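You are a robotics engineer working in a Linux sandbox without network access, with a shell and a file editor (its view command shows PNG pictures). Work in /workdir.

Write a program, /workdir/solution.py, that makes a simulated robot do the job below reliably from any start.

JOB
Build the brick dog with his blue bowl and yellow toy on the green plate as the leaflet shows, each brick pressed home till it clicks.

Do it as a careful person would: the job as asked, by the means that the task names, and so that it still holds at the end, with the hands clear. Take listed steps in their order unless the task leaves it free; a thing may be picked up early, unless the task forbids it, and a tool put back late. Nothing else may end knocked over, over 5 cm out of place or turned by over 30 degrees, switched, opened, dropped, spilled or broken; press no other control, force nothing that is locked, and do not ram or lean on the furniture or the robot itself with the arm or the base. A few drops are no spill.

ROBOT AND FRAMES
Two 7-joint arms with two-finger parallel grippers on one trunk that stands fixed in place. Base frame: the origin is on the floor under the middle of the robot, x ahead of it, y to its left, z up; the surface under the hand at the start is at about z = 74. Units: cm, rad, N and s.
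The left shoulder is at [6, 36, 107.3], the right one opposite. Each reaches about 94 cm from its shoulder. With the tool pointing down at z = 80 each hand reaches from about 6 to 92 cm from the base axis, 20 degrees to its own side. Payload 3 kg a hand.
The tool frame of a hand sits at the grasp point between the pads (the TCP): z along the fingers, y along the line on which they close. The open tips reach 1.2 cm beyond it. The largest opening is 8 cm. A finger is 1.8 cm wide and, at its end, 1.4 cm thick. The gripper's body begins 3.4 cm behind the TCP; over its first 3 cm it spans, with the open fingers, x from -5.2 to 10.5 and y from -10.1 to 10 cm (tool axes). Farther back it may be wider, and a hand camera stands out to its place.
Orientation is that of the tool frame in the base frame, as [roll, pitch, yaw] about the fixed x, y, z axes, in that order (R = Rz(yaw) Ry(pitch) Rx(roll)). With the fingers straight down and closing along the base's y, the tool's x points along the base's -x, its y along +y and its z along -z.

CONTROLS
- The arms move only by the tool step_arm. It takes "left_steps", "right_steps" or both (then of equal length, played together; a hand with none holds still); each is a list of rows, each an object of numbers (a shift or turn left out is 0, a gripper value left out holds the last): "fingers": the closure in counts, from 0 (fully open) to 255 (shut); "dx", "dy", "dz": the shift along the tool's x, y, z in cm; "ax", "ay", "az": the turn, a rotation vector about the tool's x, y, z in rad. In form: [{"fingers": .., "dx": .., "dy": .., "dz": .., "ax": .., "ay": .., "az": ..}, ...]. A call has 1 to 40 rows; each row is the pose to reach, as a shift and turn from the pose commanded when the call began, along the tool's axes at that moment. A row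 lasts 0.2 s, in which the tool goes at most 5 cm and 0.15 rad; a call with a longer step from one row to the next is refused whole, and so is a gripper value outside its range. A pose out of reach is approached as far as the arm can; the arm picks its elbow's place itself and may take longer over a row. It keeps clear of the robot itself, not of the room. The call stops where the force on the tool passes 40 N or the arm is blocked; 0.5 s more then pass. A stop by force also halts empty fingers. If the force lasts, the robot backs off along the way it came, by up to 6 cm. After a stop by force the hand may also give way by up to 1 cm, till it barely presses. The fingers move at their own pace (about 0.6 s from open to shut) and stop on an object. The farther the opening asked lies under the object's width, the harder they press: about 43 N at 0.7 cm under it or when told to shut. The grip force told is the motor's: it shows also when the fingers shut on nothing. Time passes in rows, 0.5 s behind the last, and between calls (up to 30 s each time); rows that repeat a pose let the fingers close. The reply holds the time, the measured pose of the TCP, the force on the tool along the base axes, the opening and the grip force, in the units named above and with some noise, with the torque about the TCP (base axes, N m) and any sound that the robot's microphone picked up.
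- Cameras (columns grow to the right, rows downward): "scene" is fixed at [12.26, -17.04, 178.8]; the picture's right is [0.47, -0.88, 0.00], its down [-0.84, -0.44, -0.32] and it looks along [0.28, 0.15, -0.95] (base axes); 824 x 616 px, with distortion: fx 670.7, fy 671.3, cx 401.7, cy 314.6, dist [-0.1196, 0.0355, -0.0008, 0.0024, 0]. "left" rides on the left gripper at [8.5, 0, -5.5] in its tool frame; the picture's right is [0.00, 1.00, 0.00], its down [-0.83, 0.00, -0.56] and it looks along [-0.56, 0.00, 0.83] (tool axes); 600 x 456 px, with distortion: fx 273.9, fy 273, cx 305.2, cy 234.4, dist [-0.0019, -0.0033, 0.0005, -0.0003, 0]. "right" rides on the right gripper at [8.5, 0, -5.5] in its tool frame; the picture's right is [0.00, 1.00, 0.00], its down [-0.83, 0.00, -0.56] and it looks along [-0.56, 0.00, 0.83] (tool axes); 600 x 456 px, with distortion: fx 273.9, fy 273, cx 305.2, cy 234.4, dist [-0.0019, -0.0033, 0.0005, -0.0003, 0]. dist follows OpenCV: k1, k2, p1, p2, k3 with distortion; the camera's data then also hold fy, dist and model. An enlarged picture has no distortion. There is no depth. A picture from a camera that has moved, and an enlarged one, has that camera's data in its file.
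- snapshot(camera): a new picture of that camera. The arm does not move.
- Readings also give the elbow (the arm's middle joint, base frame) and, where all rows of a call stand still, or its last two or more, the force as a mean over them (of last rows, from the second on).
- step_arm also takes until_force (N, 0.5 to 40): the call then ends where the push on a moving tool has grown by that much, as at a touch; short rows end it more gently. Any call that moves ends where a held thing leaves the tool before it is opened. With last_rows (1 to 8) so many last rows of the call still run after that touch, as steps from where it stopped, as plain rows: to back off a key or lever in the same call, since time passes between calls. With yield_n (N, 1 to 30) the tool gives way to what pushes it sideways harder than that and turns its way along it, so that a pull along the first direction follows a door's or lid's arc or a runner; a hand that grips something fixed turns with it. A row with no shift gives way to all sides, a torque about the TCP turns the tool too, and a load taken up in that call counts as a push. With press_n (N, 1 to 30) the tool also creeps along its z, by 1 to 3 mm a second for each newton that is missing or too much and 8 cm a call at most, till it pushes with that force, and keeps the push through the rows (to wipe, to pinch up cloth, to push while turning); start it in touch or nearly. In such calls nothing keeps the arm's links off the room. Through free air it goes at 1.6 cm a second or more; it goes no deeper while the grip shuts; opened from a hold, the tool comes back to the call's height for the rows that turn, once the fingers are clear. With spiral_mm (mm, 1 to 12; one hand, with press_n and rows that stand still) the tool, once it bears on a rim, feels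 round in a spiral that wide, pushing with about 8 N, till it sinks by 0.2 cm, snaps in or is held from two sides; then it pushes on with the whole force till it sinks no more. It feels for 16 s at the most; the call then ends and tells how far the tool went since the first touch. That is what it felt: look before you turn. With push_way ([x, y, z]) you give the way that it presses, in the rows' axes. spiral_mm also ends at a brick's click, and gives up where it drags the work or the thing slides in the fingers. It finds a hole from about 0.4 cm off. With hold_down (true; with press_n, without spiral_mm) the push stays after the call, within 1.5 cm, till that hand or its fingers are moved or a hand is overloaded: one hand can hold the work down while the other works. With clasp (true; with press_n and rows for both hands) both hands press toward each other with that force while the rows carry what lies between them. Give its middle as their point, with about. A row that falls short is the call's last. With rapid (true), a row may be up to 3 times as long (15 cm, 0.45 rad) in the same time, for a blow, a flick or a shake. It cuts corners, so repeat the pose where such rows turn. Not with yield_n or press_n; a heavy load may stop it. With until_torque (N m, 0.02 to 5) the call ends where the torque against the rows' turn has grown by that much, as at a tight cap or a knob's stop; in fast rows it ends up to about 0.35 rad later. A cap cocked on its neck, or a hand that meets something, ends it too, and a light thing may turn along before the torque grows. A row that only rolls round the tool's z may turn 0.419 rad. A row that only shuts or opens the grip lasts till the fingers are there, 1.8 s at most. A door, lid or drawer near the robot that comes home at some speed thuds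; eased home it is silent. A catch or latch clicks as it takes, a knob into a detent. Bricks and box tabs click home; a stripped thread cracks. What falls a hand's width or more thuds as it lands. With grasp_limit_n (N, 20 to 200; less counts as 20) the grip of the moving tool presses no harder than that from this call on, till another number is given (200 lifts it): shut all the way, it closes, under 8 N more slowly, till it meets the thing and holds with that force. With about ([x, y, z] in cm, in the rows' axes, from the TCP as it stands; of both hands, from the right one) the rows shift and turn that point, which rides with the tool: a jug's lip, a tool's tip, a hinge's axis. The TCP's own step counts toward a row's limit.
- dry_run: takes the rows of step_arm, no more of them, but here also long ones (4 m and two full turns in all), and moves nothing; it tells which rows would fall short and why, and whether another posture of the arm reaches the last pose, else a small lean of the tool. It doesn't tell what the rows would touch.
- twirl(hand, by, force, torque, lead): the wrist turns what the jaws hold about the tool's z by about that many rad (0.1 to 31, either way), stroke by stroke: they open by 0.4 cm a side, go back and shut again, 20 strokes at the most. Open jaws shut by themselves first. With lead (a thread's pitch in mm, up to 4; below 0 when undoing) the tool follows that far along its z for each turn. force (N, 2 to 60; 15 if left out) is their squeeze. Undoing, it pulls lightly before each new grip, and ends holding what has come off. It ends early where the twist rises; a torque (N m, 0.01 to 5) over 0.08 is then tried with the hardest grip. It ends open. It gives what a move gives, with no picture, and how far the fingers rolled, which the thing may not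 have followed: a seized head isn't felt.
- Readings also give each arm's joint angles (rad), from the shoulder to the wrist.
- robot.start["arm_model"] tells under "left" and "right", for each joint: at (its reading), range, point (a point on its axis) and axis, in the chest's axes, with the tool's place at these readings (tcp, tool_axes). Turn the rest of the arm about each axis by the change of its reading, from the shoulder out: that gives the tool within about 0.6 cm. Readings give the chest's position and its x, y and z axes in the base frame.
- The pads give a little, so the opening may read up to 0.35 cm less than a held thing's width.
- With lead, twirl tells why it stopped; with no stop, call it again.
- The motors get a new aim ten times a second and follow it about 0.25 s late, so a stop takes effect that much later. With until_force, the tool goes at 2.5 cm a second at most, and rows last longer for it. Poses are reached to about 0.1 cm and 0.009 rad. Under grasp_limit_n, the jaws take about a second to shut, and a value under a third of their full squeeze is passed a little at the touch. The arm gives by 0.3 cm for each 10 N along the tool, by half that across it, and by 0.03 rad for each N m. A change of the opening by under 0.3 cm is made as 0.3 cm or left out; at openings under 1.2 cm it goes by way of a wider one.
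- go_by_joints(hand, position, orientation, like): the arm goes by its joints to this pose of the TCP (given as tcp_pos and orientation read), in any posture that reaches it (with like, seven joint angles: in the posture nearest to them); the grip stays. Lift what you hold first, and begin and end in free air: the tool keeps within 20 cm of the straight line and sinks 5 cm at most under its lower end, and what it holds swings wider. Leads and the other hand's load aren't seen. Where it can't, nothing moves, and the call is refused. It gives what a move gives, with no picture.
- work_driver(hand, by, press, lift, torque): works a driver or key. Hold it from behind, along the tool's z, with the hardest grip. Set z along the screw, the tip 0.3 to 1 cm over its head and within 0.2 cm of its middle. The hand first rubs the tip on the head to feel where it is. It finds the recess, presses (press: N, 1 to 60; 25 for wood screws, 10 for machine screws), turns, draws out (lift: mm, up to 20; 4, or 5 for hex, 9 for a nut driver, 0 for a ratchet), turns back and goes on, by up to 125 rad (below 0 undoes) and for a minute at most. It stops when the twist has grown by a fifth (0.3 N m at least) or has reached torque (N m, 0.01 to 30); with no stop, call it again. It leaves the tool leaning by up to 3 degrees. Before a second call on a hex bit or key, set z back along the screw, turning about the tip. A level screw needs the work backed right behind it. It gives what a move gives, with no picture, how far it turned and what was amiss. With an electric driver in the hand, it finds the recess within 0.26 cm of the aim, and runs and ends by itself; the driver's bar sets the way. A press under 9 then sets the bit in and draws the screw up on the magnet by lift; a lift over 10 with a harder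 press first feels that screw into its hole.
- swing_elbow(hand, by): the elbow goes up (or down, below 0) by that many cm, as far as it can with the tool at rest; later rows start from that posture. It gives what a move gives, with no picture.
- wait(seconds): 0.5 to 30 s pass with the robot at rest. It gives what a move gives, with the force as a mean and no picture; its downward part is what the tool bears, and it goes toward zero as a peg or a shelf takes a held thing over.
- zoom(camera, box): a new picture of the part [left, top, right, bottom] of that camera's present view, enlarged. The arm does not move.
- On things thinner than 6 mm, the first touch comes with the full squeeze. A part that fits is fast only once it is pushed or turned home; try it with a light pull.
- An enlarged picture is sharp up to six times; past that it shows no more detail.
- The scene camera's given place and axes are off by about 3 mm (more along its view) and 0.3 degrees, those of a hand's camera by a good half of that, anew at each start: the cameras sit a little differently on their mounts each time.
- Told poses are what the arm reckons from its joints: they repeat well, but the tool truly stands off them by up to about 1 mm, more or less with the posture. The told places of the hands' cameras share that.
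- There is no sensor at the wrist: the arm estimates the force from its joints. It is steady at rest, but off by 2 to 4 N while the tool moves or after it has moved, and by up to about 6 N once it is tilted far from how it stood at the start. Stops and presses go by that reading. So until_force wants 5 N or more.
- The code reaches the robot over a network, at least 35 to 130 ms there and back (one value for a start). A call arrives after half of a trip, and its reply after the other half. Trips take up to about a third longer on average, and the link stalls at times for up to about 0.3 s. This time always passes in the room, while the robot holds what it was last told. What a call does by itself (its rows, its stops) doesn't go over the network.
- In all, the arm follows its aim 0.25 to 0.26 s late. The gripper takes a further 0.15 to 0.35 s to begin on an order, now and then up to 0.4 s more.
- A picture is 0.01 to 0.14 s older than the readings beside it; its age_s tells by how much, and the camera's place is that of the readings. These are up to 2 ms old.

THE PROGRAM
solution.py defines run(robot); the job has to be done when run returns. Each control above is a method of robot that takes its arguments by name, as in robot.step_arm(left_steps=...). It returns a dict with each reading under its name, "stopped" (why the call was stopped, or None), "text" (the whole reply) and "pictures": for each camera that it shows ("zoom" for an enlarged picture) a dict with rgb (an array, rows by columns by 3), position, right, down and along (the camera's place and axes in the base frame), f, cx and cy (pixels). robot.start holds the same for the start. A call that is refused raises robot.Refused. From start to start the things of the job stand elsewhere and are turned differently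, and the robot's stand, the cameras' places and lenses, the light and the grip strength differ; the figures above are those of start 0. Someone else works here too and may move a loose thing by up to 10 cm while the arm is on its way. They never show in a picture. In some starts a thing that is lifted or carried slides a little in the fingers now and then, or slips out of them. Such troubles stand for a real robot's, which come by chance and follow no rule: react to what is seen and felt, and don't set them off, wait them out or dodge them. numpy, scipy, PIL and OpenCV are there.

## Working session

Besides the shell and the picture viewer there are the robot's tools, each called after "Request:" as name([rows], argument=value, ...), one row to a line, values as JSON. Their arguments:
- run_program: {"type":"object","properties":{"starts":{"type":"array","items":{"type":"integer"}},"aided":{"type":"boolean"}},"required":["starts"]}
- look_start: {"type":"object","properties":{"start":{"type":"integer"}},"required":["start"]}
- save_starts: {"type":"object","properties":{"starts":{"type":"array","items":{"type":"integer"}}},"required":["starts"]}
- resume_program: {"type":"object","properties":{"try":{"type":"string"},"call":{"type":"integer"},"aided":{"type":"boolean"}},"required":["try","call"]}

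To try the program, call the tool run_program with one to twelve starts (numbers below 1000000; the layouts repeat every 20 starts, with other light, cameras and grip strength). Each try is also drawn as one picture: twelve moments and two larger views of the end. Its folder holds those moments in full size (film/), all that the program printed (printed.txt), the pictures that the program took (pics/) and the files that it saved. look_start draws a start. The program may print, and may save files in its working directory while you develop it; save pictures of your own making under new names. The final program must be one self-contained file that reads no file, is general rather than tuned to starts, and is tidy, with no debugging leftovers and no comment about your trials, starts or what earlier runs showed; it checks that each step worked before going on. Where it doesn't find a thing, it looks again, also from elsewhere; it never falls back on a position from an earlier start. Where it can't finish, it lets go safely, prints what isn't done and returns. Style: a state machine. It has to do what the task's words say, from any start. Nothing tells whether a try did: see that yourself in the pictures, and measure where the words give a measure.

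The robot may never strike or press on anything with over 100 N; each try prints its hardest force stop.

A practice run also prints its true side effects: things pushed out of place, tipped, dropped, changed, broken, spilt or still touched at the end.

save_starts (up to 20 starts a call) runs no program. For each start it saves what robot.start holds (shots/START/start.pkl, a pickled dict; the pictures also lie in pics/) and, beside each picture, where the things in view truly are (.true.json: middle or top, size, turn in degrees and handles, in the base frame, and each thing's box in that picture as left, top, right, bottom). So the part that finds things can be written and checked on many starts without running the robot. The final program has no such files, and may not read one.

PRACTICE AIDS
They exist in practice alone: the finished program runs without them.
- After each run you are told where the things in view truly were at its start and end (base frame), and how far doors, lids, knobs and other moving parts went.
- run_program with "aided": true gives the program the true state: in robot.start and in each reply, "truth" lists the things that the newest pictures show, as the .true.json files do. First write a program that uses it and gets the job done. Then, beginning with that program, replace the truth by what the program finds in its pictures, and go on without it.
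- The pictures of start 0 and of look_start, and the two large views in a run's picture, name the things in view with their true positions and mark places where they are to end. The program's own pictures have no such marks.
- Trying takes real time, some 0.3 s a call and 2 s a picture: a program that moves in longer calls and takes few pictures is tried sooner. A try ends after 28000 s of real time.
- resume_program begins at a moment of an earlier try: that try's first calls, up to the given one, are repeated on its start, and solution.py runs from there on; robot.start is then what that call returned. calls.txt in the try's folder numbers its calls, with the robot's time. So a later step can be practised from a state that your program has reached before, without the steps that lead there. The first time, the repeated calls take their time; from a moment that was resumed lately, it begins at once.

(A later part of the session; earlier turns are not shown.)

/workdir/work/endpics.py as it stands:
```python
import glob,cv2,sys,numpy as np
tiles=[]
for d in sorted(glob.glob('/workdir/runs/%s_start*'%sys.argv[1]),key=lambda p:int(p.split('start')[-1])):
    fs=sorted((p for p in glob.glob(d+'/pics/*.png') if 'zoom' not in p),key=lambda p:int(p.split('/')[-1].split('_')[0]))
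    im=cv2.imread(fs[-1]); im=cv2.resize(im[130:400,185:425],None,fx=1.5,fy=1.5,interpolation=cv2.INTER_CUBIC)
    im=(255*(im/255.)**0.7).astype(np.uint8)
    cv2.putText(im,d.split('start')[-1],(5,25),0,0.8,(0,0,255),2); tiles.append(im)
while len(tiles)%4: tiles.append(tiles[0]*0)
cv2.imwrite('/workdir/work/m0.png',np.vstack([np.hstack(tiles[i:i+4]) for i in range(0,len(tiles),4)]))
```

View /workdir/work/m0.png

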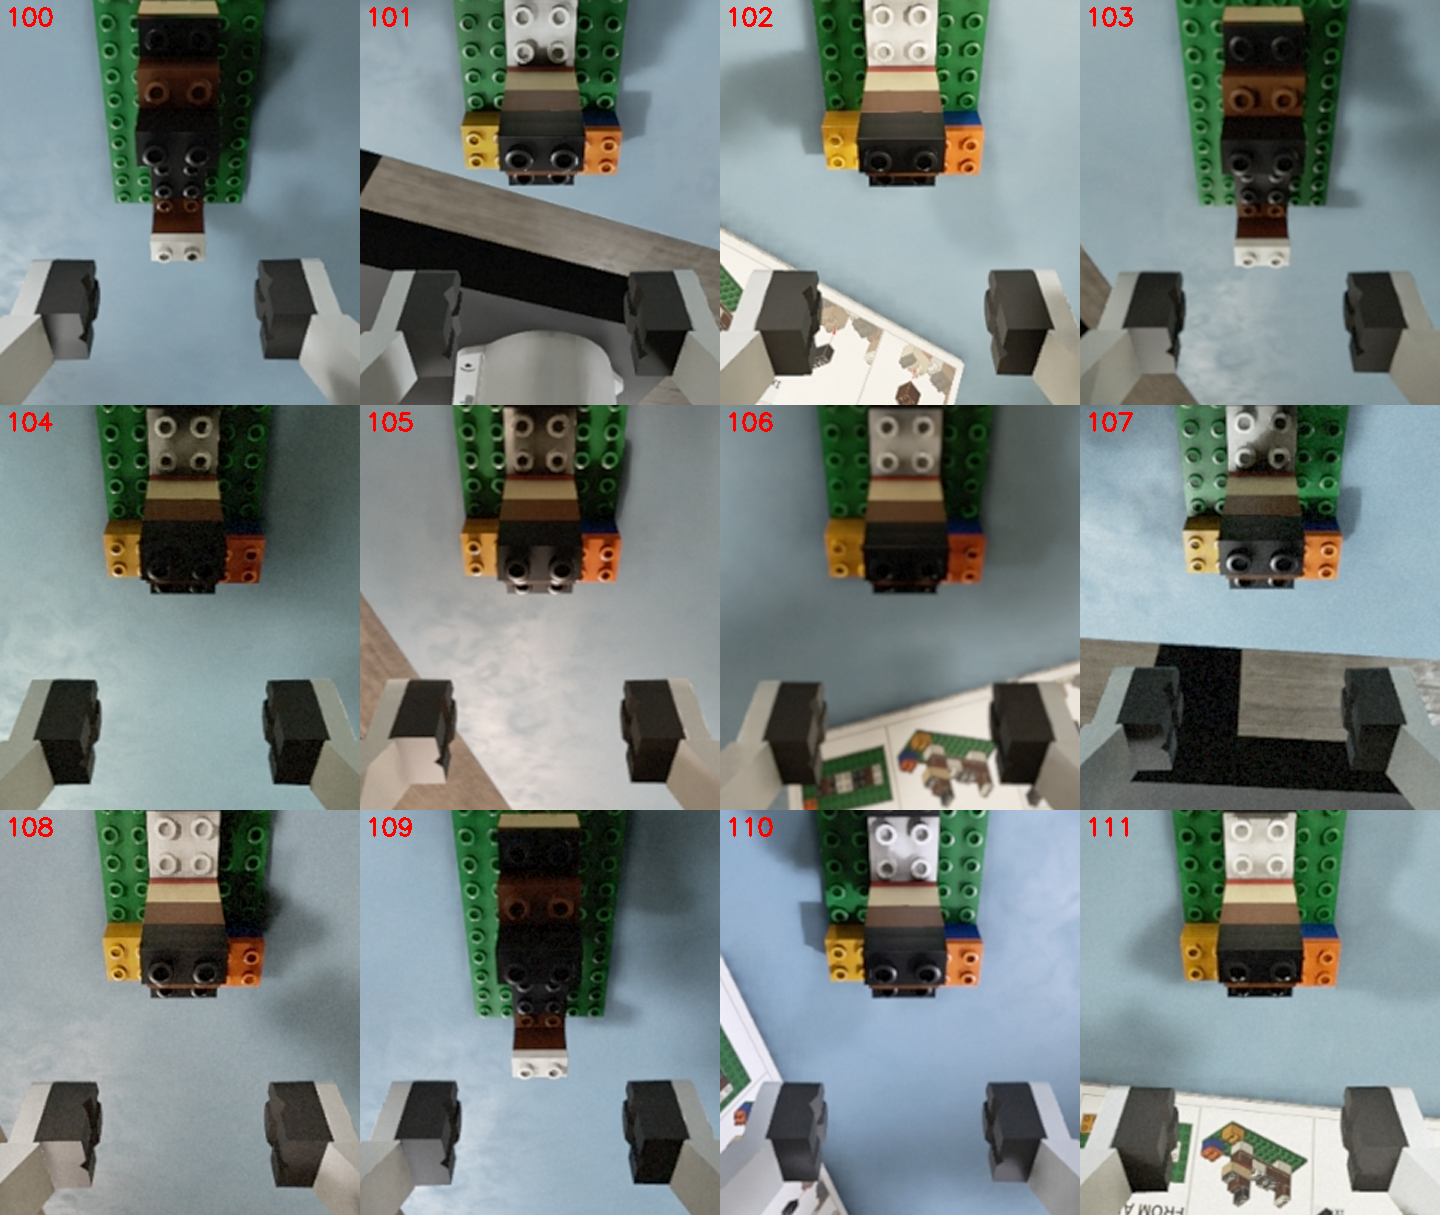

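View /workdir/work/leaflet_s.png

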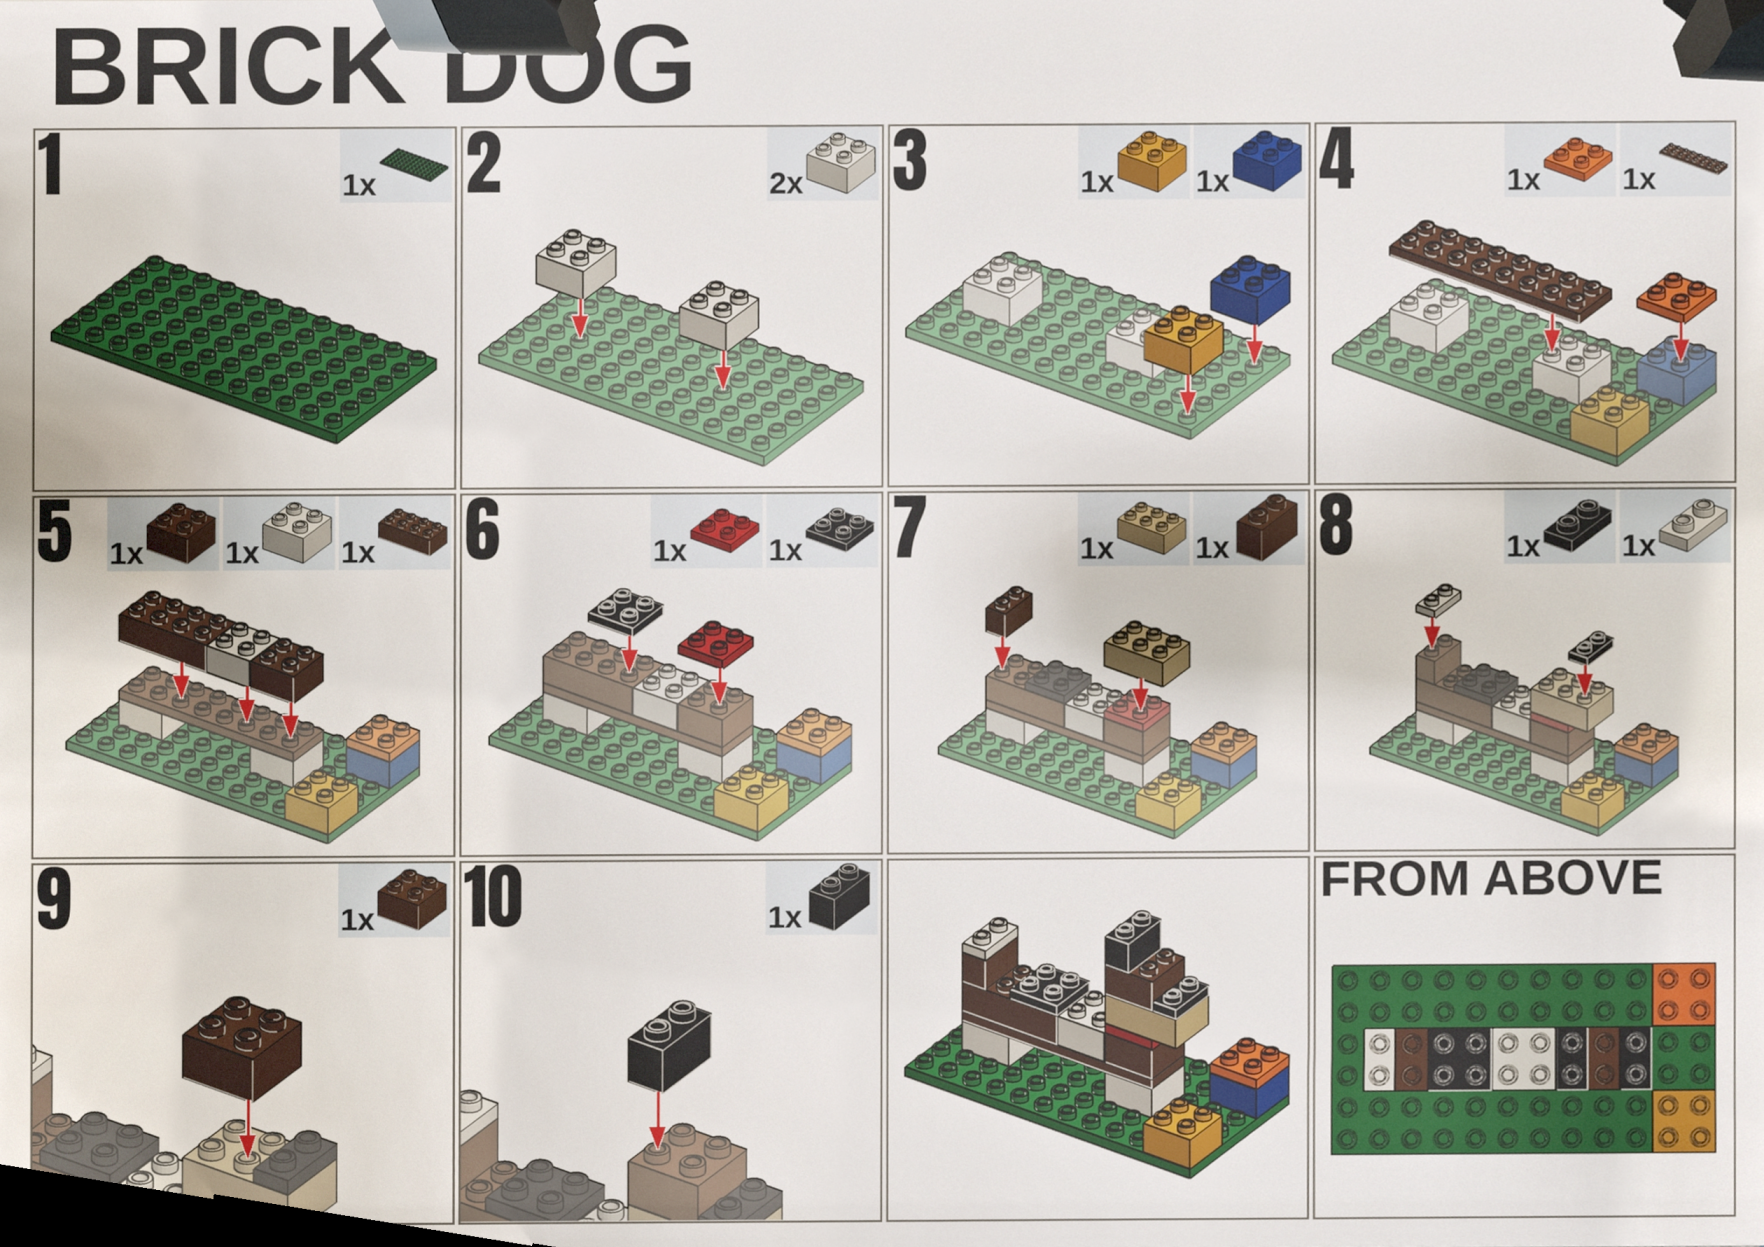

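```bash
cd /workdir; cmp solution.py runs/042_start100/solution.py && echo unchanged
```

```text
unchanged
```

Request:
run_program(starts=[112,113,114,115,116,117,118,119])

```text
start 112: the program ran to its end; ended at 598 s after 503 calls; force stops 0; side effects: none; picture: runs/043_start112/film.png
truly, at the start (base frame, cm): green base plate middle [63.0, -24.3, 74.5], turned 170.0 degrees; white two-by-two brick middle [45.4, -26.0, 75.2], turned -83.0 degrees; white two-by-two brick middle [65.0, -34.4, 75.2], turned 170.0 degrees; blue two-by-two brick middle [56.5, -36.4, 75.2], turned -119.0 degrees; yellow two-by-two brick middle [46.7, 20.9, 75.2], turned 101.0 degrees; brown two-by-eight building plate middle [41.0, -38.4, 74.5], turned 33.0 degrees; orange two-by-two building plate middle [56.5, 4.7, 74.5], turned 140.0 degrees; brown two-by-four brick middle [47.4, -58.6, 75.2], turned -92.0 degrees; white two-by-two brick middle [38.3, -14.1, 75.2], turned -153.0 degrees; brown two-by-two brick middle [66.2, -10.6, 75.2], turned -34.0 degrees; black two-by-two building plate middle [50.6, 1.3, 74.5], turned 153.0 degrees; red two-by-two building plate middle [71.8, -52.8, 74.5], turned 178.0 degrees; brown one-by-two brick middle [57.5, -3.2, 75.2], turned -125.0 degrees; beige two-by-three brick middle [40.2, 9.6, 75.2], turned -163.0 degrees; white one-by-two building plate middle [45.4, -11.4, 74.5], turned -113.0 degrees; black one-by-two building plate middle [60.9, 15.6, 74.5], turned -123.0 degrees
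truly, at the end (base frame, cm): green base plate middle [63.3, -24.1, 74.5], turned 170.0 degrees; white two-by-two brick middle [60.1, -23.5, 75.8], turned -100.0 degrees; white two-by-two brick middle [69.6, -25.2, 75.8], turned 80.0 degrees; blue two-by-two brick middle [54.8, -25.8, 75.8], turned -10.0 degrees; yellow two-by-two brick middle [56.0, -19.5, 75.8], turned 170.0 degrees; brown two-by-eight building plate middle [64.8, -24.4, 77.1], turned -10.0 degrees; orange two-by-two building plate middle [54.8, -25.8, 77.1], turned -100.0 degrees; brown two-by-four brick middle [68.0, -24.9, 78.4], turned -10.0 degrees; white two-by-two brick middle [63.3, -24.1, 78.4], turned 170.0 degrees; brown two-by-two brick middle [60.1, -23.5, 78.4], turned -10.0 degrees; black two-by-two building plate middle [66.4, -24.6, 79.7], turned 80.0 degrees; red two-by-two building plate middle [60.1, -23.5, 79.6], turned 170.0 degrees; brown one-by-two brick middle [70.3, -25.4, 80.3], turned -101.0 degrees; beige two-by-three brick middle [59.3, -23.4, 80.9], turned 170.0 degrees; white one-by-two building plate middle [70.3, -25.4, 81.6], turned -101.0 degrees; black one-by-two building plate middle [57.8, -23.1, 82.2], turned 80.0 degrees
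1 of 17: the white 2x2 brick is home.
2 of 17: the white 2x2 brick is home.
3 of 17: the yellow 2x2 brick is home.
4 of 17: the blue 2x2 brick is home.
5 of 17: the orange 2x2 plate is home.
6 of 17: the brown 2x8 plate is home.
7 of 17: the brown 2x4 brick is home.
8 of 17: the white 2x2 brick is home.
9 of 17: the brown 2x2 brick is home.
10 of 17: the black 2x2 plate is home.
11 of 17: the red 2x2 plate is home.
The brown 1x2 brick has slipped out of the fingers.
12 of 17: the brown 1x2 brick is home.
13 of 17: the beige 2x3 brick is home.
14 of 17: the white 1x2 plate is home.
15 of 17: the black 1x2 plate is home.
16 of 17: the brown 2x2 brick is home.
17 of 17: the black 1x2 brick is home.
The dog, his bowl and his toy are built.

start 113: the program ran to its end; ended at 676 s after 524 calls; force stops 0; side effects: none; picture: runs/043_start113/film.png
truly, at the start (base frame, cm): green base plate middle [46.2, -14.8, 74.5], turned -166.0 degrees; white two-by-two brick middle [65.2, -25.4, 75.2], turned -6.0 degrees; white two-by-two brick middle [37.7, -54.1, 75.2], turned -149.0 degrees; blue two-by-two brick middle [33.1, -37.8, 75.2], turned 173.0 degrees; yellow two-by-two brick middle [69.8, 4.0, 75.2], turned -70.0 degrees; brown two-by-eight building plate middle [54.3, -52.0, 74.5], turned -173.0 degrees; orange two-by-two building plate middle [44.2, -33.7, 74.5], turned -177.0 degrees; brown two-by-four brick middle [46.0, -43.7, 75.2], turned -46.0 degrees; white two-by-two brick middle [33.4, -26.8, 75.2], turned -59.0 degrees; brown two-by-two brick middle [61.1, 14.1, 75.2], turned -127.0 degrees; black two-by-two building plate middle [61.0, 1.0, 74.5], turned -3.0 degrees; red two-by-two building plate middle [35.4, -45.3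, 74.5], turned 67.0 degrees; brown one-by-two brick middle [41.0, -1.5, 75.2], turned 43.0 degrees; beige two-by-three brick middle [49.2, 23.6, 75.2], turned 68.0 degrees; white one-by-two building plate middle [65.1, -34.8, 74.5], turned -176.0 degrees; black one-by-two building plate middle [39.7, 16.3, 74.5], turned 12.0 degrees
truly, at the end (base frame, cm): green base plate middle [46.2, -14.8, 74.5], turned -166.0 degrees; white two-by-two brick middle [40.0, -16.4, 75.8], turned 104.0 degrees; white two-by-two brick middle [49.3, -14.1, 75.8], turned -76.0 degrees; blue two-by-two brick middle [53.2, -9.8, 75.8], turned -166.0 degrees; yellow two-by-two brick middle [54.8, -16.0, 75.8], turned -76.0 degrees; brown two-by-eight building plate middle [44.7, -15.2, 77.1], turned -166.0 degrees; orange two-by-two building plate middle [53.2, -9.8, 77.1], turned -166.0 degrees; brown two-by-four brick middle [41.6, -16.0, 78.4], turned -166.0 degrees; white two-by-two brick middle [46.2, -14.8, 78.4], turned 14.0 degrees; brown two-by-two brick middle [49.3, -14.0, 82.9], turned -166.0 degrees; black two-by-two building plate middle [43.1, -15.6, 79.7], turned 14.0 degrees; red two-by-two building plate middle [49.3, -14.1, 79.7], turned 104.0 degrees; brown one-by-two brick middle [39.3, -16.6, 80.3], turned 104.0 degrees; beige two-by-three brick middle [50.1, -13.9, 80.9], turned 14.0 degrees; white one-by-two building plate middle [39.3, -16.6, 81.6], turned -76.0 degrees; black one-by-two building plate middle [51.7, -13.5, 82.2], turned -76.0 degrees
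1 of 17: the white 2x2 brick is home.
2 of 17: the white 2x2 brick is home.
3 of 17: the yellow 2x2 brick is home.
4 of 17: the blue 2x2 brick is home.
5 of 17: the orange 2x2 plate is home.
6 of 17: the brown 2x8 plate is home.
7 of 17: the brown 2x4 brick is home.
8 of 17: the white 2x2 brick is home.
9 of 17: the brown 2x2 brick is home.
10 of 17: the black 2x2 plate is home.
11 of 17: the red 2x2 plate is home.
12 of 17: the brown 1x2 brick is home.
13 of 17: the beige 2x3 brick is home.
14 of 17: the white 1x2 plate is home.
The black 1x2 plate has slipped out of the fingers.
15 of 17: the black 1x2 plate is home.
The brown 2x2 brick has slipped out of the fingers.
16 of 17: the brown 2x2 brick is home.
17 of 17: the black 1x2 brick is home.
The dog, his bowl and his toy are built.

start 114: the program ran to its end; ended at 675 s after 511 calls; force stops 0; side effects: none; picture: runs/043_start114/film.png
truly, at the start (base frame, cm): green base plate middle [49.3, -30.4, 74.5], turned -174.0 degrees; white two-by-two brick middle [60.6, -59.3, 75.2], turned 99.0 degrees; white two-by-two brick middle [35.4, -36.8, 75.2], turned -2.0 degrees; blue two-by-two brick middle [55.0, -67.0, 75.2], turned -174.0 degrees; yellow two-by-two brick middle [33.2, -15.7, 75.2], turned 99.0 degrees; brown two-by-eight building plate middle [61.3, -46.2, 74.5], turned -141.0 degrees; orange two-by-two building plate middle [49.7, -7.8, 74.5], turned 53.0 degrees; brown two-by-four brick middle [32.0, -26.8, 75.2], turned 43.0 degrees; white two-by-two brick middle [28.1, -52.4, 75.2], turned 62.0 degrees; brown two-by-two brick middle [59.7, -7.4, 75.2], turned 79.0 degrees; black two-by-two building plate middle [35.6, 21.3, 74.5], turned 68.0 degrees; red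 two-by-two building plate middle [45.9, -42.4, 74.5], turned 93.0 degrees; brown one-by-two brick middle [28.9, -2.9, 75.2], turned -84.0 degrees; beige two-by-three brick middle [38.4, -9.4, 75.2], turned 52.0 degrees; white one-by-two building plate middle [49.6, -16.9, 74.5], turned 15.0 degrees; black one-by-two building plate middle [48.9, 24.6, 74.5], turned 105.0 degrees
truly, at the end (base frame, cm): green base plate middle [49.3, -30.3, 74.5], turned -173.0 degrees; white two-by-two brick middle [42.9, -31.1, 75.8], turned -83.0 degrees; white two-by-two brick middle [52.5, -29.9, 75.8], turned 7.0 degrees; blue two-by-two brick middle [56.8, -26.1, 75.8], turned -173.0 degrees; yellow two-by-two brick middle [57.6, -32.5, 75.8], turned 97.0 degrees; brown two-by-eight building plate middle [47.7, -30.5, 77.1], turned -173.0 degrees; orange two-by-two building plate middle [56.8, -26.1, 77.1], turned 7.0 degrees; brown two-by-four brick middle [44.5, -30.9, 78.4], turned -173.0 degrees; white two-by-two brick middle [49.3, -30.3, 78.4], turned -173.0 degrees; brown two-by-two brick middle [52.5, -29.9, 78.4], turned 97.0 degrees; black two-by-two building plate middle [46.1, -30.7, 79.7], turned 97.0 degrees; red two-by-two building plate middle [52.5, -29.9, 79.6], turned -173.0 degrees; brown one-by-two brick middle [42.1, -31.2, 80.3], turned -83.0 degrees; beige two-by-three brick middle [53.3, -29.8, 80.9], turned 7.0 degrees; white one-by-two building plate middle [42.1, -31.2, 81.6], turned -83.0 degrees; black one-by-two building plate middle [54.8, -29.6, 82.2], turned -83.0 degrees
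1 of 17: the white 2x2 brick is home.
2 of 17: the white 2x2 brick is home.
3 of 17: the yellow 2x2 brick is home.
4 of 17: the blue 2x2 brick is home.
5 of 17: the orange 2x2 plate is home.
6 of 17: the brown 2x8 plate is home.
7 of 17: the brown 2x4 brick is home.
8 of 17: the white 2x2 brick is home.
9 of 17: the brown 2x2 brick is home.
10 of 17: the black 2x2 plate is home.
11 of 17: the red 2x2 plate is home.
12 of 17: the brown 1x2 brick is home.
13 of 17: the beige 2x3 brick is home.
14 of 17: the white 1x2 plate is home.
15 of 17: the black 1x2 plate is home.
16 of 17: the brown 2x2 brick is home.
17 of 17: the black 1x2 brick is home.
The dog, his bowl and his toy are built.

start 115: the program ran to its end; ended at 632 s after 530 calls; force stops 0; side effects: none; picture: runs/043_start115/film.png
truly, at the start (base frame, cm): green base plate middle [40.3, -17.5, 74.5], turned -100.0 degrees; white two-by-two brick middle [47.7, -31.6, 75.2], turned 71.0 degrees; white two-by-two brick middle [37.0, -39.2, 75.2], turned -60.0 degrees; blue two-by-two brick middle [33.1, -31.4, 75.2], turned 9.0 degrees; yellow two-by-two brick middle [65.1, 8.0, 75.2], turned 49.0 degrees; brown two-by-eight building plate middle [60.2, -43.1, 74.5], turned 73.0 degrees; orange two-by-two building plate middle [29.9, 26.7, 74.5], turned -114.0 degrees; brown two-by-four brick middle [28.8, -53.8, 75.2], turned 23.0 degrees; white two-by-two brick middle [51.0, -14.5, 75.2], turned -18.0 degrees; brown two-by-two brick middle [44.6, 10.5, 75.2], turned 4.0 degrees; black two-by-two building plate middle [29.3, 17.6, 74.5], turned -159.0 degrees; red two-by-two building plate middle [37.7, -60.0, 74.5], turned -24.0 degrees; brown one-by-two brick middle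 [36.1, -2.7, 75.2], turned 76.0 degrees; beige two-by-three brick middle [44.6, 1.0, 75.2], turned 32.0 degrees; white one-by-two building plate middle [43.5, -38.2, 74.5], turned -81.0 degrees; black one-by-two building plate middle [54.5, 17.2, 74.5], turned 99.0 degrees
truly, at the end (base frame, cm): green base plate middle [40.5, -17.7, 74.5], turned -100.0 degrees; white two-by-two brick middle [41.1, -14.6, 75.8], turned 80.0 degrees; white two-by-two brick middle [40.5, -17.7, 78.4], turned -10.0 degrees; blue two-by-two brick middle [38.7, -9.3, 75.8], turned 170.0 degrees; yellow two-by-two brick middle [45.0, -10.4, 75.8], turned 80.0 degrees; brown two-by-eight building plate middle [40.3, -19.3, 77.1], turned 80.0 degrees; orange two-by-two building plate middle [38.7, -9.3, 77.1], turned -100.0 degrees; brown two-by-four brick middle [39.7, -22.4, 78.4], turned 80.0 degrees; white two-by-two brick middle [39.5, -24.0, 75.8], turned -10.0 degrees; brown two-by-two brick middle [41.1, -14.5, 78.4], turned -10.0 degrees; black two-by-two building plate middle [40.0, -20.9, 79.7], turned 170.0 degrees; red two-by-two building plate middle [41.1, -14.5, 79.7], turned 80.0 degrees; brown one-by-two brick middle [39.3, -24.8, 80.3], turned -10.0 degrees; beige two-by-three brick middle [41.2, -13.7, 80.9], turned 80.0 degrees; white one-by-two building plate middle [39.3, -24.8, 81.6], turned -9.0 degrees; black one-by-two building plate middle [41.5, -12.2, 82.2], turned -10.0 degrees
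1 of 17: the white 2x2 brick is home.
2 of 17: the white 2x2 brick is home.
3 of 17: the yellow 2x2 brick is home.
4 of 17: the blue 2x2 brick is home.
5 of 17: the orange 2x2 plate is home.
6 of 17: the brown 2x8 plate is home.
7 of 17: the brown 2x4 brick is home.
8 of 17: the white 2x2 brick is home.
9 of 17: the brown 2x2 brick is home.
10 of 17: the black 2x2 plate is home.
11 of 17: the red 2x2 plate is home.
12 of 17: the brown 1x2 brick is home.
13 of 17: the beige 2x3 brick is home.
14 of 17: the white 1x2 plate is home.
15 of 17: the black 1x2 plate is home.
16 of 17: the brown 2x2 brick is home.
17 of 17: the black 1x2 brick is home.
The dog, his bowl and his toy are built.

start 116: the program ran to its end; ended at 632 s after 486 calls; force stops 0; side effects: none; picture: runs/043_start116/film.png
truly, at the start (base frame, cm): green base plate middle [49.5, -18.6, 74.5], turned -25.0 degrees; white two-by-two brick middle [71.7, -33.6, 75.2], turned 149.0 degrees; white two-by-two brick middle [76.1, -41.1, 75.2], turned -148.0 degrees; blue two-by-two brick middle [54.5, -32.3, 75.2], turned -153.0 degrees; yellow two-by-two brick middle [68.0, -11.8, 75.2], turned 3.0 degrees; brown two-by-eight building plate middle [73.0, -21.0, 74.5], turned -148.0 degrees; orange two-by-two building plate middle [49.1, -0.5, 74.5], turned 150.0 degrees; brown two-by-four brick middle [44.4, -37.3, 75.2], turned 166.0 degrees; white two-by-two brick middle [47.3, -49.9, 75.2], turned 76.0 degrees; brown two-by-two brick middle [47.2, 30.7, 75.2], turned 85.0 degrees; black two-by-two building plate middle [53.2, 6.4, 74.5], turned -16.0 degrees; red two-by-two building plate middle [63.7, -41.2, 74.5], turned 11.0 degrees; brown one-by-two brick middle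 [55.7, 11.2, 75.2], turned -13.0 degrees; beige two-by-three brick middle [58.7, -2.9, 75.2], turned -1.0 degrees; white one-by-two building plate middle [72.3, -4.3, 74.5], turned 33.0 degrees; black one-by-two building plate middle [70.0, 15.1, 74.5], turned 28.0 degrees
truly, at the end (base frame, cm): green base plate middle [49.1, -18.3, 74.5], turned -24.0 degrees; white two-by-two brick middle [54.9, -20.9, 75.8], turned 66.0 degrees; white two-by-two brick middle [49.1, -18.3, 78.4], turned -114.0 degrees; blue two-by-two brick middle [40.4, -17.9, 75.8], turned -24.0 degrees; yellow two-by-two brick middle [43.1, -12.1, 75.8], turned 66.0 degrees; brown two-by-eight building plate middle [50.5, -19.0, 77.1], turned 156.0 degrees; orange two-by-two building plate middle [40.4, -17.9, 77.1], turned 156.0 degrees; brown two-by-four brick middle [53.4, -20.3, 78.4], turned 156.0 degrees; white two-by-two brick middle [46.1, -17.0, 75.8], turned 156.0 degrees; brown two-by-two brick middle [46.1, -17.0, 82.9], turned 66.0 degrees; black two-by-two building plate middle [52.0, -19.6, 79.7], turned -114.0 degrees; red two-by-two building plate middle [46.1, -17.0, 79.7], turned 66.0 degrees; brown one-by-two brick middle [55.6, -21.3, 80.3], turned -114.0 degrees; beige two-by-three brick middle [45.4, -16.7, 80.9], turned -24.0 degrees; white one-by-two building plate middle [55.6, -21.3, 81.6], turned 66.0 degrees; black one-by-two building plate middle [43.9, -16.0, 82.2], turned -114.0 degrees
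1 of 17: the white 2x2 brick is home.
2 of 17: the white 2x2 brick is home.
3 of 17: the yellow 2x2 brick is home.
4 of 17: the blue 2x2 brick is home.
5 of 17: the orange 2x2 plate is home.
6 of 17: the brown 2x8 plate is home.
7 of 17: the brown 2x4 brick is home.
8 of 17: the white 2x2 brick is home.
9 of 17: the brown 2x2 brick is home.
10 of 17: the black 2x2 plate is home.
11 of 17: the red 2x2 plate is home.
12 of 17: the brown 1x2 brick is home.
13 of 17: the beige 2x3 brick is home.
14 of 17: the white 1x2 plate is home.
15 of 17: the black 1x2 plate is home.
16 of 17: the brown 2x2 brick is home.
17 of 17: the black 1x2 brick is home.
The dog, his bowl and his toy are built.

start 117: the program ran to its end; ended at 685 s after 544 calls; force stops 0; side effects: none; picture: runs/043_start117/film.png
truly, at the start (base frame, cm): green base plate middle [41.4, -17.4, 74.5], turned -3.0 degrees; white two-by-two brick middle [39.1, -2.1, 75.2], turned -134.0 degrees; white two-by-two brick middle [27.9, -26.7, 75.2], turned -127.0 degrees; blue two-by-two brick middle [31.2, -39.4, 75.2], turned 41.0 degrees; yellow two-by-two brick middle [37.2, 34.6, 75.2], turned 34.0 degrees; brown two-by-eight building plate middle [44.1, -40.3, 74.5], turned 52.0 degrees; orange two-by-two building plate middle [55.6, 1.6, 74.5], turned 14.0 degrees; brown two-by-four brick middle [49.6, -1.7, 75.2], turned -99.0 degrees; white two-by-two brick middle [29.4, -0.7, 75.2], turned -145.0 degrees; brown two-by-two brick middle [48.0, 8.0, 75.2], turned 121.0 degrees; black two-by-two building plate middle [27.4, -7.7, 74.5], turned 163.0 degrees; red two-by-two building plate middle [49.4, -27.4, 74.5], turned -32.0 degrees; brown one-by-two brick middle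 [32.7, 4.8, 75.2], turned 134.0 degrees; beige two-by-three brick middle [46.3, 23.5, 75.2], turned -17.0 degrees; white one-by-two building plate middle [41.2, -29.0, 74.5], turned 64.0 degrees; black one-by-two building plate middle [44.2, 14.9, 74.5], turned 55.0 degrees
truly, at the end (base frame, cm): green base plate middle [41.3, -17.2, 74.5], turned -1.0 degrees; white two-by-two brick middle [34.9, -17.1, 75.8], turned -1.0 degrees; white two-by-two brick middle [41.3, -17.2, 78.4], turned 179.0 degrees; blue two-by-two brick middle [49.4, -14.1, 75.8], turned 179.0 degrees; yellow two-by-two brick middle [49.3, -20.5, 75.8], turned -1.0 degrees; brown two-by-eight building plate middle [39.7, -17.2, 77.1], turned 179.0 degrees; orange two-by-two building plate middle [49.4, -14.1, 77.1], turned -1.0 degrees; brown two-by-four brick middle [36.5, -17.1, 78.4], turned -1.0 degrees; white two-by-two brick middle [44.5, -17.2, 75.8], turned 179.0 degrees; brown two-by-two brick middle [44.5, -17.2, 78.4], turned 89.0 degrees; black two-by-two building plate middle [38.1, -17.1, 79.7], turned 179.0 degrees; red two-by-two building plate middle [44.5, -17.2, 79.7], turned -91.0 degrees; brown one-by-two brick middle [34.1, -17.1, 80.3], turned -91.0 degrees; beige two-by-three brick middle [45.3, -17.2, 80.9], turned -1.0 degrees; white one-by-two building plate middle [34.1, -17.1, 81.6], turned 89.0 degrees; black one-by-two building plate middle [46.9, -17.2, 82.2], turned -91.0 degrees
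1 of 17: the white 2x2 brick is home.
2 of 17: the white 2x2 brick is home.
3 of 17: the yellow 2x2 brick is home.
4 of 17: the blue 2x2 brick is home.
5 of 17: the orange 2x2 plate is home.
6 of 17: the brown 2x8 plate is home.
7 of 17: the brown 2x4 brick is home.
8 of 17: the white 2x2 brick is home.
9 of 17: the brown 2x2 brick is home.
10 of 17: the black 2x2 plate is home.
11 of 17: the red 2x2 plate is home.
12 of 17: the brown 1x2 brick is home.
13 of 17: the beige 2x3 brick is home.
14 of 17: the white 1x2 plate is home.
15 of 17: the black 1x2 plate is home.
16 of 17: the brown 2x2 brick is home.
17 of 17: the black 1x2 brick is home.
The dog, his bowl and his toy are built.

start 118: the program ran to its end; ended at 618 s after 496 calls; force stops 0; side effects: none; picture: runs/043_start118/film.png
truly, at the start (base frame, cm): green base plate middle [47.2, -14.8, 74.5], turned 97.0 degrees; white two-by-two brick middle [43.1, -40.3, 75.2], turned 15.0 degrees; white two-by-two brick middle [50.1, 0.1, 75.2], turned -138.0 degrees; blue two-by-two brick middle [52.7, -37.0, 75.2], turned 152.0 degrees; yellow two-by-two brick middle [54.1, 28.6, 75.2], turned 163.0 degrees; brown two-by-eight building plate middle [61.8, -17.9, 74.5], turned 158.0 degrees; orange two-by-two building plate middle [65.0, 21.9, 74.5], turned -83.0 degrees; brown two-by-four brick middle [61.4, -5.8, 75.2], turned -21.0 degrees; white two-by-two brick middle [33.2, -18.7, 75.2], turned 67.0 degrees; brown two-by-two brick middle [46.3, 36.8, 75.2], turned 92.0 degrees; black two-by-two building plate middle [56.1, 0.3, 74.5], turned -104.0 degrees; red two-by-two building plate middle [43.4, -33.3, 74.5], turned 159.0 degrees; brown one-by-two brick middle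 [65.8, 6.1, 75.2], turned -88.0 degrees; beige two-by-three brick middle [42.8, 6.1, 75.2], turned 14.0 degrees; white one-by-two building plate middle [36.3, -42.8, 74.5], turned 138.0 degrees; black one-by-two building plate middle [51.8, 15.5, 74.5], turned -179.0 degrees
truly, at the end (base frame, cm): green base plate middle [47.5, -14.6, 74.5], turned 95.0 degrees; white two-by-two brick middle [47.5, -14.6, 78.4], turned 5.0 degrees; white two-by-two brick middle [47.2, -11.4, 75.8], turned -175.0 degrees; blue two-by-two brick middle [43.5, -6.9, 75.8], turned -175.0 degrees; yellow two-by-two brick middle [49.9, -6.3, 75.8], turned -175.0 degrees; brown two-by-eight building plate middle [47.6, -16.2, 77.1], turned -85.0 degrees; orange two-by-two building plate middle [43.5, -6.9, 77.1], turned -175.0 degrees; brown two-by-four brick middle [47.9, -19.4, 78.4], turned -85.0 degrees; white two-by-two brick middle [48.1, -21.0, 75.8], turned 95.0 degrees; brown two-by-two brick middle [47.1, -11.4, 82.9], turned 5.0 degrees; black two-by-two building plate middle [47.8, -17.8, 79.7], turned -85.0 degrees; red two-by-two building plate middle [47.1, -11.4, 79.7], turned -174.0 degrees; brown one-by-two brick middle [48.1, -21.8, 80.3], turned -175.0 degrees; beige two-by-three brick middle [47.1, -10.6, 80.9], turned -84.0 degrees; white one-by-two building plate middle [48.1, -21.8, 81.6], turned -174.0 degrees; black one-by-two building plate middle [46.9, -9.0, 82.2], turned -175.0 degrees
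1 of 17: the white 2x2 brick is home.
2 of 17: the white 2x2 brick is home.
3 of 17: the yellow 2x2 brick is home.
4 of 17: the blue 2x2 brick is home.
5 of 17: the orange 2x2 plate is home.
6 of 17: the brown 2x8 plate is home.
7 of 17: the brown 2x4 brick is home.
8 of 17: the white 2x2 brick is home.
9 of 17: the brown 2x2 brick is home.
10 of 17: the black 2x2 plate is home.
11 of 17: the red 2x2 plate is home.
12 of 17: the brown 1x2 brick is home.
13 of 17: the beige 2x3 brick is home.
14 of 17: the white 1x2 plate is home.
15 of 17: the black 1x2 plate is home.
16 of 17: the brown 2x2 brick is home.
17 of 17: the black 1x2 brick is home.
The dog, his bowl and his toy are built.

start 119: the program ran to its end; ended at 628 s after 492 calls; force stops 0; side effects: none; picture: runs/043_start119/film.png
truly, at the start (base frame, cm): green base plate middle [58.2, -13.0, 74.5], turned -172.0 degrees; white two-by-two brick middle [39.4, -27.8, 75.2], turned 130.0 degrees; white two-by-two brick middle [32.5, -0.3, 75.2], turned 73.0 degrees; blue two-by-two brick middle [33.1, -27.4, 75.2], turned 54.0 degrees; yellow two-by-two brick middle [51.4, 15.2, 75.2], turned -120.0 degrees; brown two-by-eight building plate middle [63.0, -38.5, 74.5], turned -87.0 degrees; orange two-by-two building plate middle [35.7, 22.1, 74.5], turned -63.0 degrees; brown two-by-four brick middle [63.8, -26.4, 75.2], turned 54.0 degrees; white two-by-two brick middle [45.5, -26.6, 75.2], turned -161.0 degrees; brown two-by-two brick middle [62.8, 1.1, 75.2], turned -139.0 degrees; black two-by-two building plate middle [50.7, -2.1, 74.5], turned -43.0 degrees; red two-by-two building plate middle [38.3, -6.9, 74.5], turned -87.0 degrees; brown one-by-two brick middle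 [40.3, 0.7, 75.2], turned 55.0 degrees; beige two-by-three brick middle [65.0, 27.3, 75.2], turned -110.0 degrees; white one-by-two building plate middle [55.5, -29.9, 74.5], turned -92.0 degrees; black one-by-two building plate middle [33.5, 7.5, 74.5], turned -36.0 degrees
truly, at the end (base frame, cm): green base plate middle [58.0, -12.9, 74.5], turned -171.0 degrees; white two-by-two brick middle [61.1, -12.3, 75.8], turned -171.0 degrees; white two-by-two brick middle [58.0, -12.9, 78.4], turned 99.0 degrees; blue two-by-two brick middle [65.4, -8.4, 75.8], turned -171.0 degrees; yellow two-by-two brick middle [66.4, -14.7, 75.8], turned 99.0 degrees; brown two-by-eight building plate middle [56.4, -13.1, 77.1], turned 9.0 degrees; orange two-by-two building plate middle [65.4, -8.4, 77.1], turned -81.0 degrees; brown two-by-four brick middle [53.2, -13.6, 78.4], turned -171.0 degrees; white two-by-two brick middle [51.6, -13.9, 75.8], turned 9.0 degrees; brown two-by-two brick middle [61.1, -12.4, 78.4], turned -81.0 degrees; black two-by-two building plate middle [54.8, -13.4, 79.7], turned 9.0 degrees; red two-by-two building plate middle [61.1, -12.4, 79.7], turned -171.0 degrees; brown one-by-two brick middle [50.9, -14.0, 80.3], turned 99.0 degrees; beige two-by-three brick middle [61.9, -12.2, 80.9], turned -171.0 degrees; white one-by-two building plate middle [50.9, -14.0, 81.6], turned 99.0 degrees; black one-by-two building plate middle [63.5, -12.0, 82.2], turned 99.0 degrees
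1 of 17: the white 2x2 brick is home.
2 of 17: the white 2x2 brick is home.
3 of 17: the yellow 2x2 brick is home.
4 of 17: the blue 2x2 brick is home.
5 of 17: the orange 2x2 plate is home.
6 of 17: the brown 2x8 plate is home.
7 of 17: the brown 2x4 brick is home.
8 of 17: the white 2x2 brick is home.
9 of 17: the brown 2x2 brick is home.
10 of 17: the black 2x2 plate is home.
11 of 17: the red 2x2 plate is home.
12 of 17: the brown 1x2 brick is home.
13 of 17: the beige 2x3 brick is home.
14 of 17: the white 1x2 plate is home.
15 of 17: the black 1x2 plate is home.
16 of 17: the brown 2x2 brick is home.
17 of 17: the black 1x2 brick is home.
The dog, his bowl and his toy are built.
```

```bash
cd /workdir && python work/endpics.py 043; cmp solution.py runs/043_start119/solution.py && echo same; ls runs | tail -10; for d in runs/043_*; do echo $d; tail -n 3 $d/printed.txt; done
```

```text
same
042_start110
042_start111
043_start112
043_start113
043_start114
043_start115
043_start116
043_start117
043_start118
043_start119
runs/043_start112
16 of 17: the brown 2x2 brick is home.
17 of 17: the black 1x2 brick is home.
The dog, his bowl and his toy are built.
runs/043_start113
16 of 17: the brown 2x2 brick is home.
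17 of 17: the black 1x2 brick is home.
The dog, his bowl and his toy are built.
runs/043_start114
16 of 17: the brown 2x2 brick is home.
17 of 17: the black 1x2 brick is home.
The dog, his bowl and his toy are built.
runs/043_start115
16 of 17: the brown 2x2 brick is home.
17 of 17: the black 1x2 brick is home.
The dog, his bowl and his toy are built.
runs/043_start116
16 of 17: the brown 2x2 brick is home.
17 of 17: the black 1x2 brick is home.
The dog, his bowl and his toy are built.
runs/043_start117
16 of 17: the brown 2x2 brick is home.
17 of 17: the black 1x2 brick is home.
The dog, his bowl and his toy are built.
runs/043_start118
16 of 17: the brown 2x2 brick is home.
17 of 17: the black 1x2 brick is home.
The dog, his bowl and his toy are built.
runs/043_start119
16 of 17: the brown 2x2 brick is home.
17 of 17: the black 1x2 brick is home.
The dog, his bowl and his toy are built.
```

View /workdir/work/m0.png

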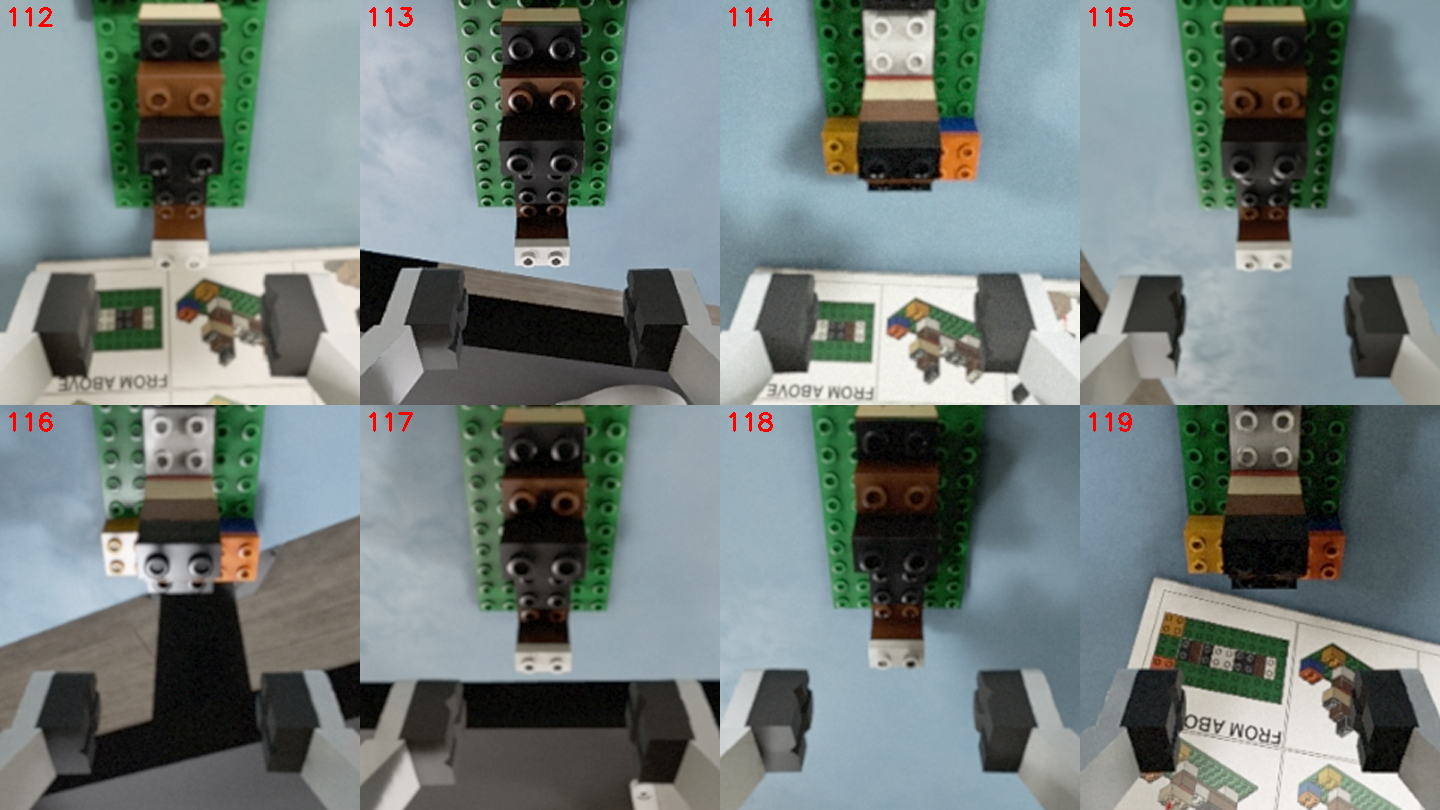

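```bash
cd /workdir && cat work/endpics.py; ls -la work/m*.png; ls runs/043_start119; for d in runs/042_* runs/043_*; do echo $d; grep -v " is home\.$" $d/printed.txt; done
```

```text
import glob,cv2,sys,numpy as np
tiles=[]
for d in sorted(glob.glob('/workdir/runs/%s_start*'%sys.argv[1]),key=lambda p:int(p.split('start')[-1])):
    fs=sorted((p for p in glob.glob(d+'/pics/*.png') if 'zoom' not in p),key=lambda p:int(p.split('/')[-1].split('_')[0]))
    im=cv2.imread(fs[-1]); im=cv2.resize(im[130:400,185:425],None,fx=1.5,fy=1.5,interpolation=cv2.INTER_CUBIC)
    im=(255*(im/255.)**0.7).astype(np.uint8)
    cv2.putText(im,d.split('start')[-1],(5,25),0,0.8,(0,0,255),2); tiles.append(im)
while len(tiles)%4: tiles.append(tiles[0]*0)
cv2.imwrite('/workdir/work/m0.png',np.vstack([np.hstack(tiles[i:i+4]) for i in range(0,len(tiles),4)]))
-rw-r--r-- 1 agent agent 1574497 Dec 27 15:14 work/m0.png
-rw-r--r-- 1 agent agent 1936903 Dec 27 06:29 work/m1.png
-rw-r--r-- 1 agent agent 3428169 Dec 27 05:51 work/m2.png
-rw-r--r-- 1 agent agent 2917000 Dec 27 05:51 work/m3.png
-rw-r--r-- 1 agent agent 3121578 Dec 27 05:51 work/m4.png
calls.txt
film
film.png
pics
printed.txt
solution.py
runs/042_start100
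The dog, his bowl and his toy are built.
runs/042_start101
The dog, his bowl and his toy are built.
runs/042_start102
The dog, his bowl and his toy are built.
runs/042_start103
The dog, his bowl and his toy are built.
runs/042_start104
The dog, his bowl and his toy are built.
runs/042_start105
The dog, his bowl and his toy are built.
runs/042_start106
The brown 1x2 brick has slipped out of the fingers.
The dog, his bowl and his toy are built.
runs/042_start107
The dog, his bowl and his toy are built.
runs/042_start108
The dog, his bowl and his toy are built.
runs/042_start109
The dog, his bowl and his toy are built.
runs/042_start110
The brown 2x2 brick has slipped out of the fingers.
The dog, his bowl and his toy are built.
runs/042_start111
The dog, his bowl and his toy are built.
runs/043_start112
The brown 1x2 brick has slipped out of the fingers.
The dog, his bowl and his toy are built.
runs/043_start113
The black 1x2 plate has slipped out of the fingers.
The brown 2x2 brick has slipped out of the fingers.
The dog, his bowl and his toy are built.
runs/043_start114
The dog, his bowl and his toy are built.
runs/043_start115
The dog, his bowl and his toy are built.
runs/043_start116
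The dog, his bowl and his toy are built.
runs/043_start117
The dog, his bowl and his toy are built.
runs/043_start118
The dog, his bowl and his toy are built.
runs/043_start119
The dog, his bowl and his toy are built.
```

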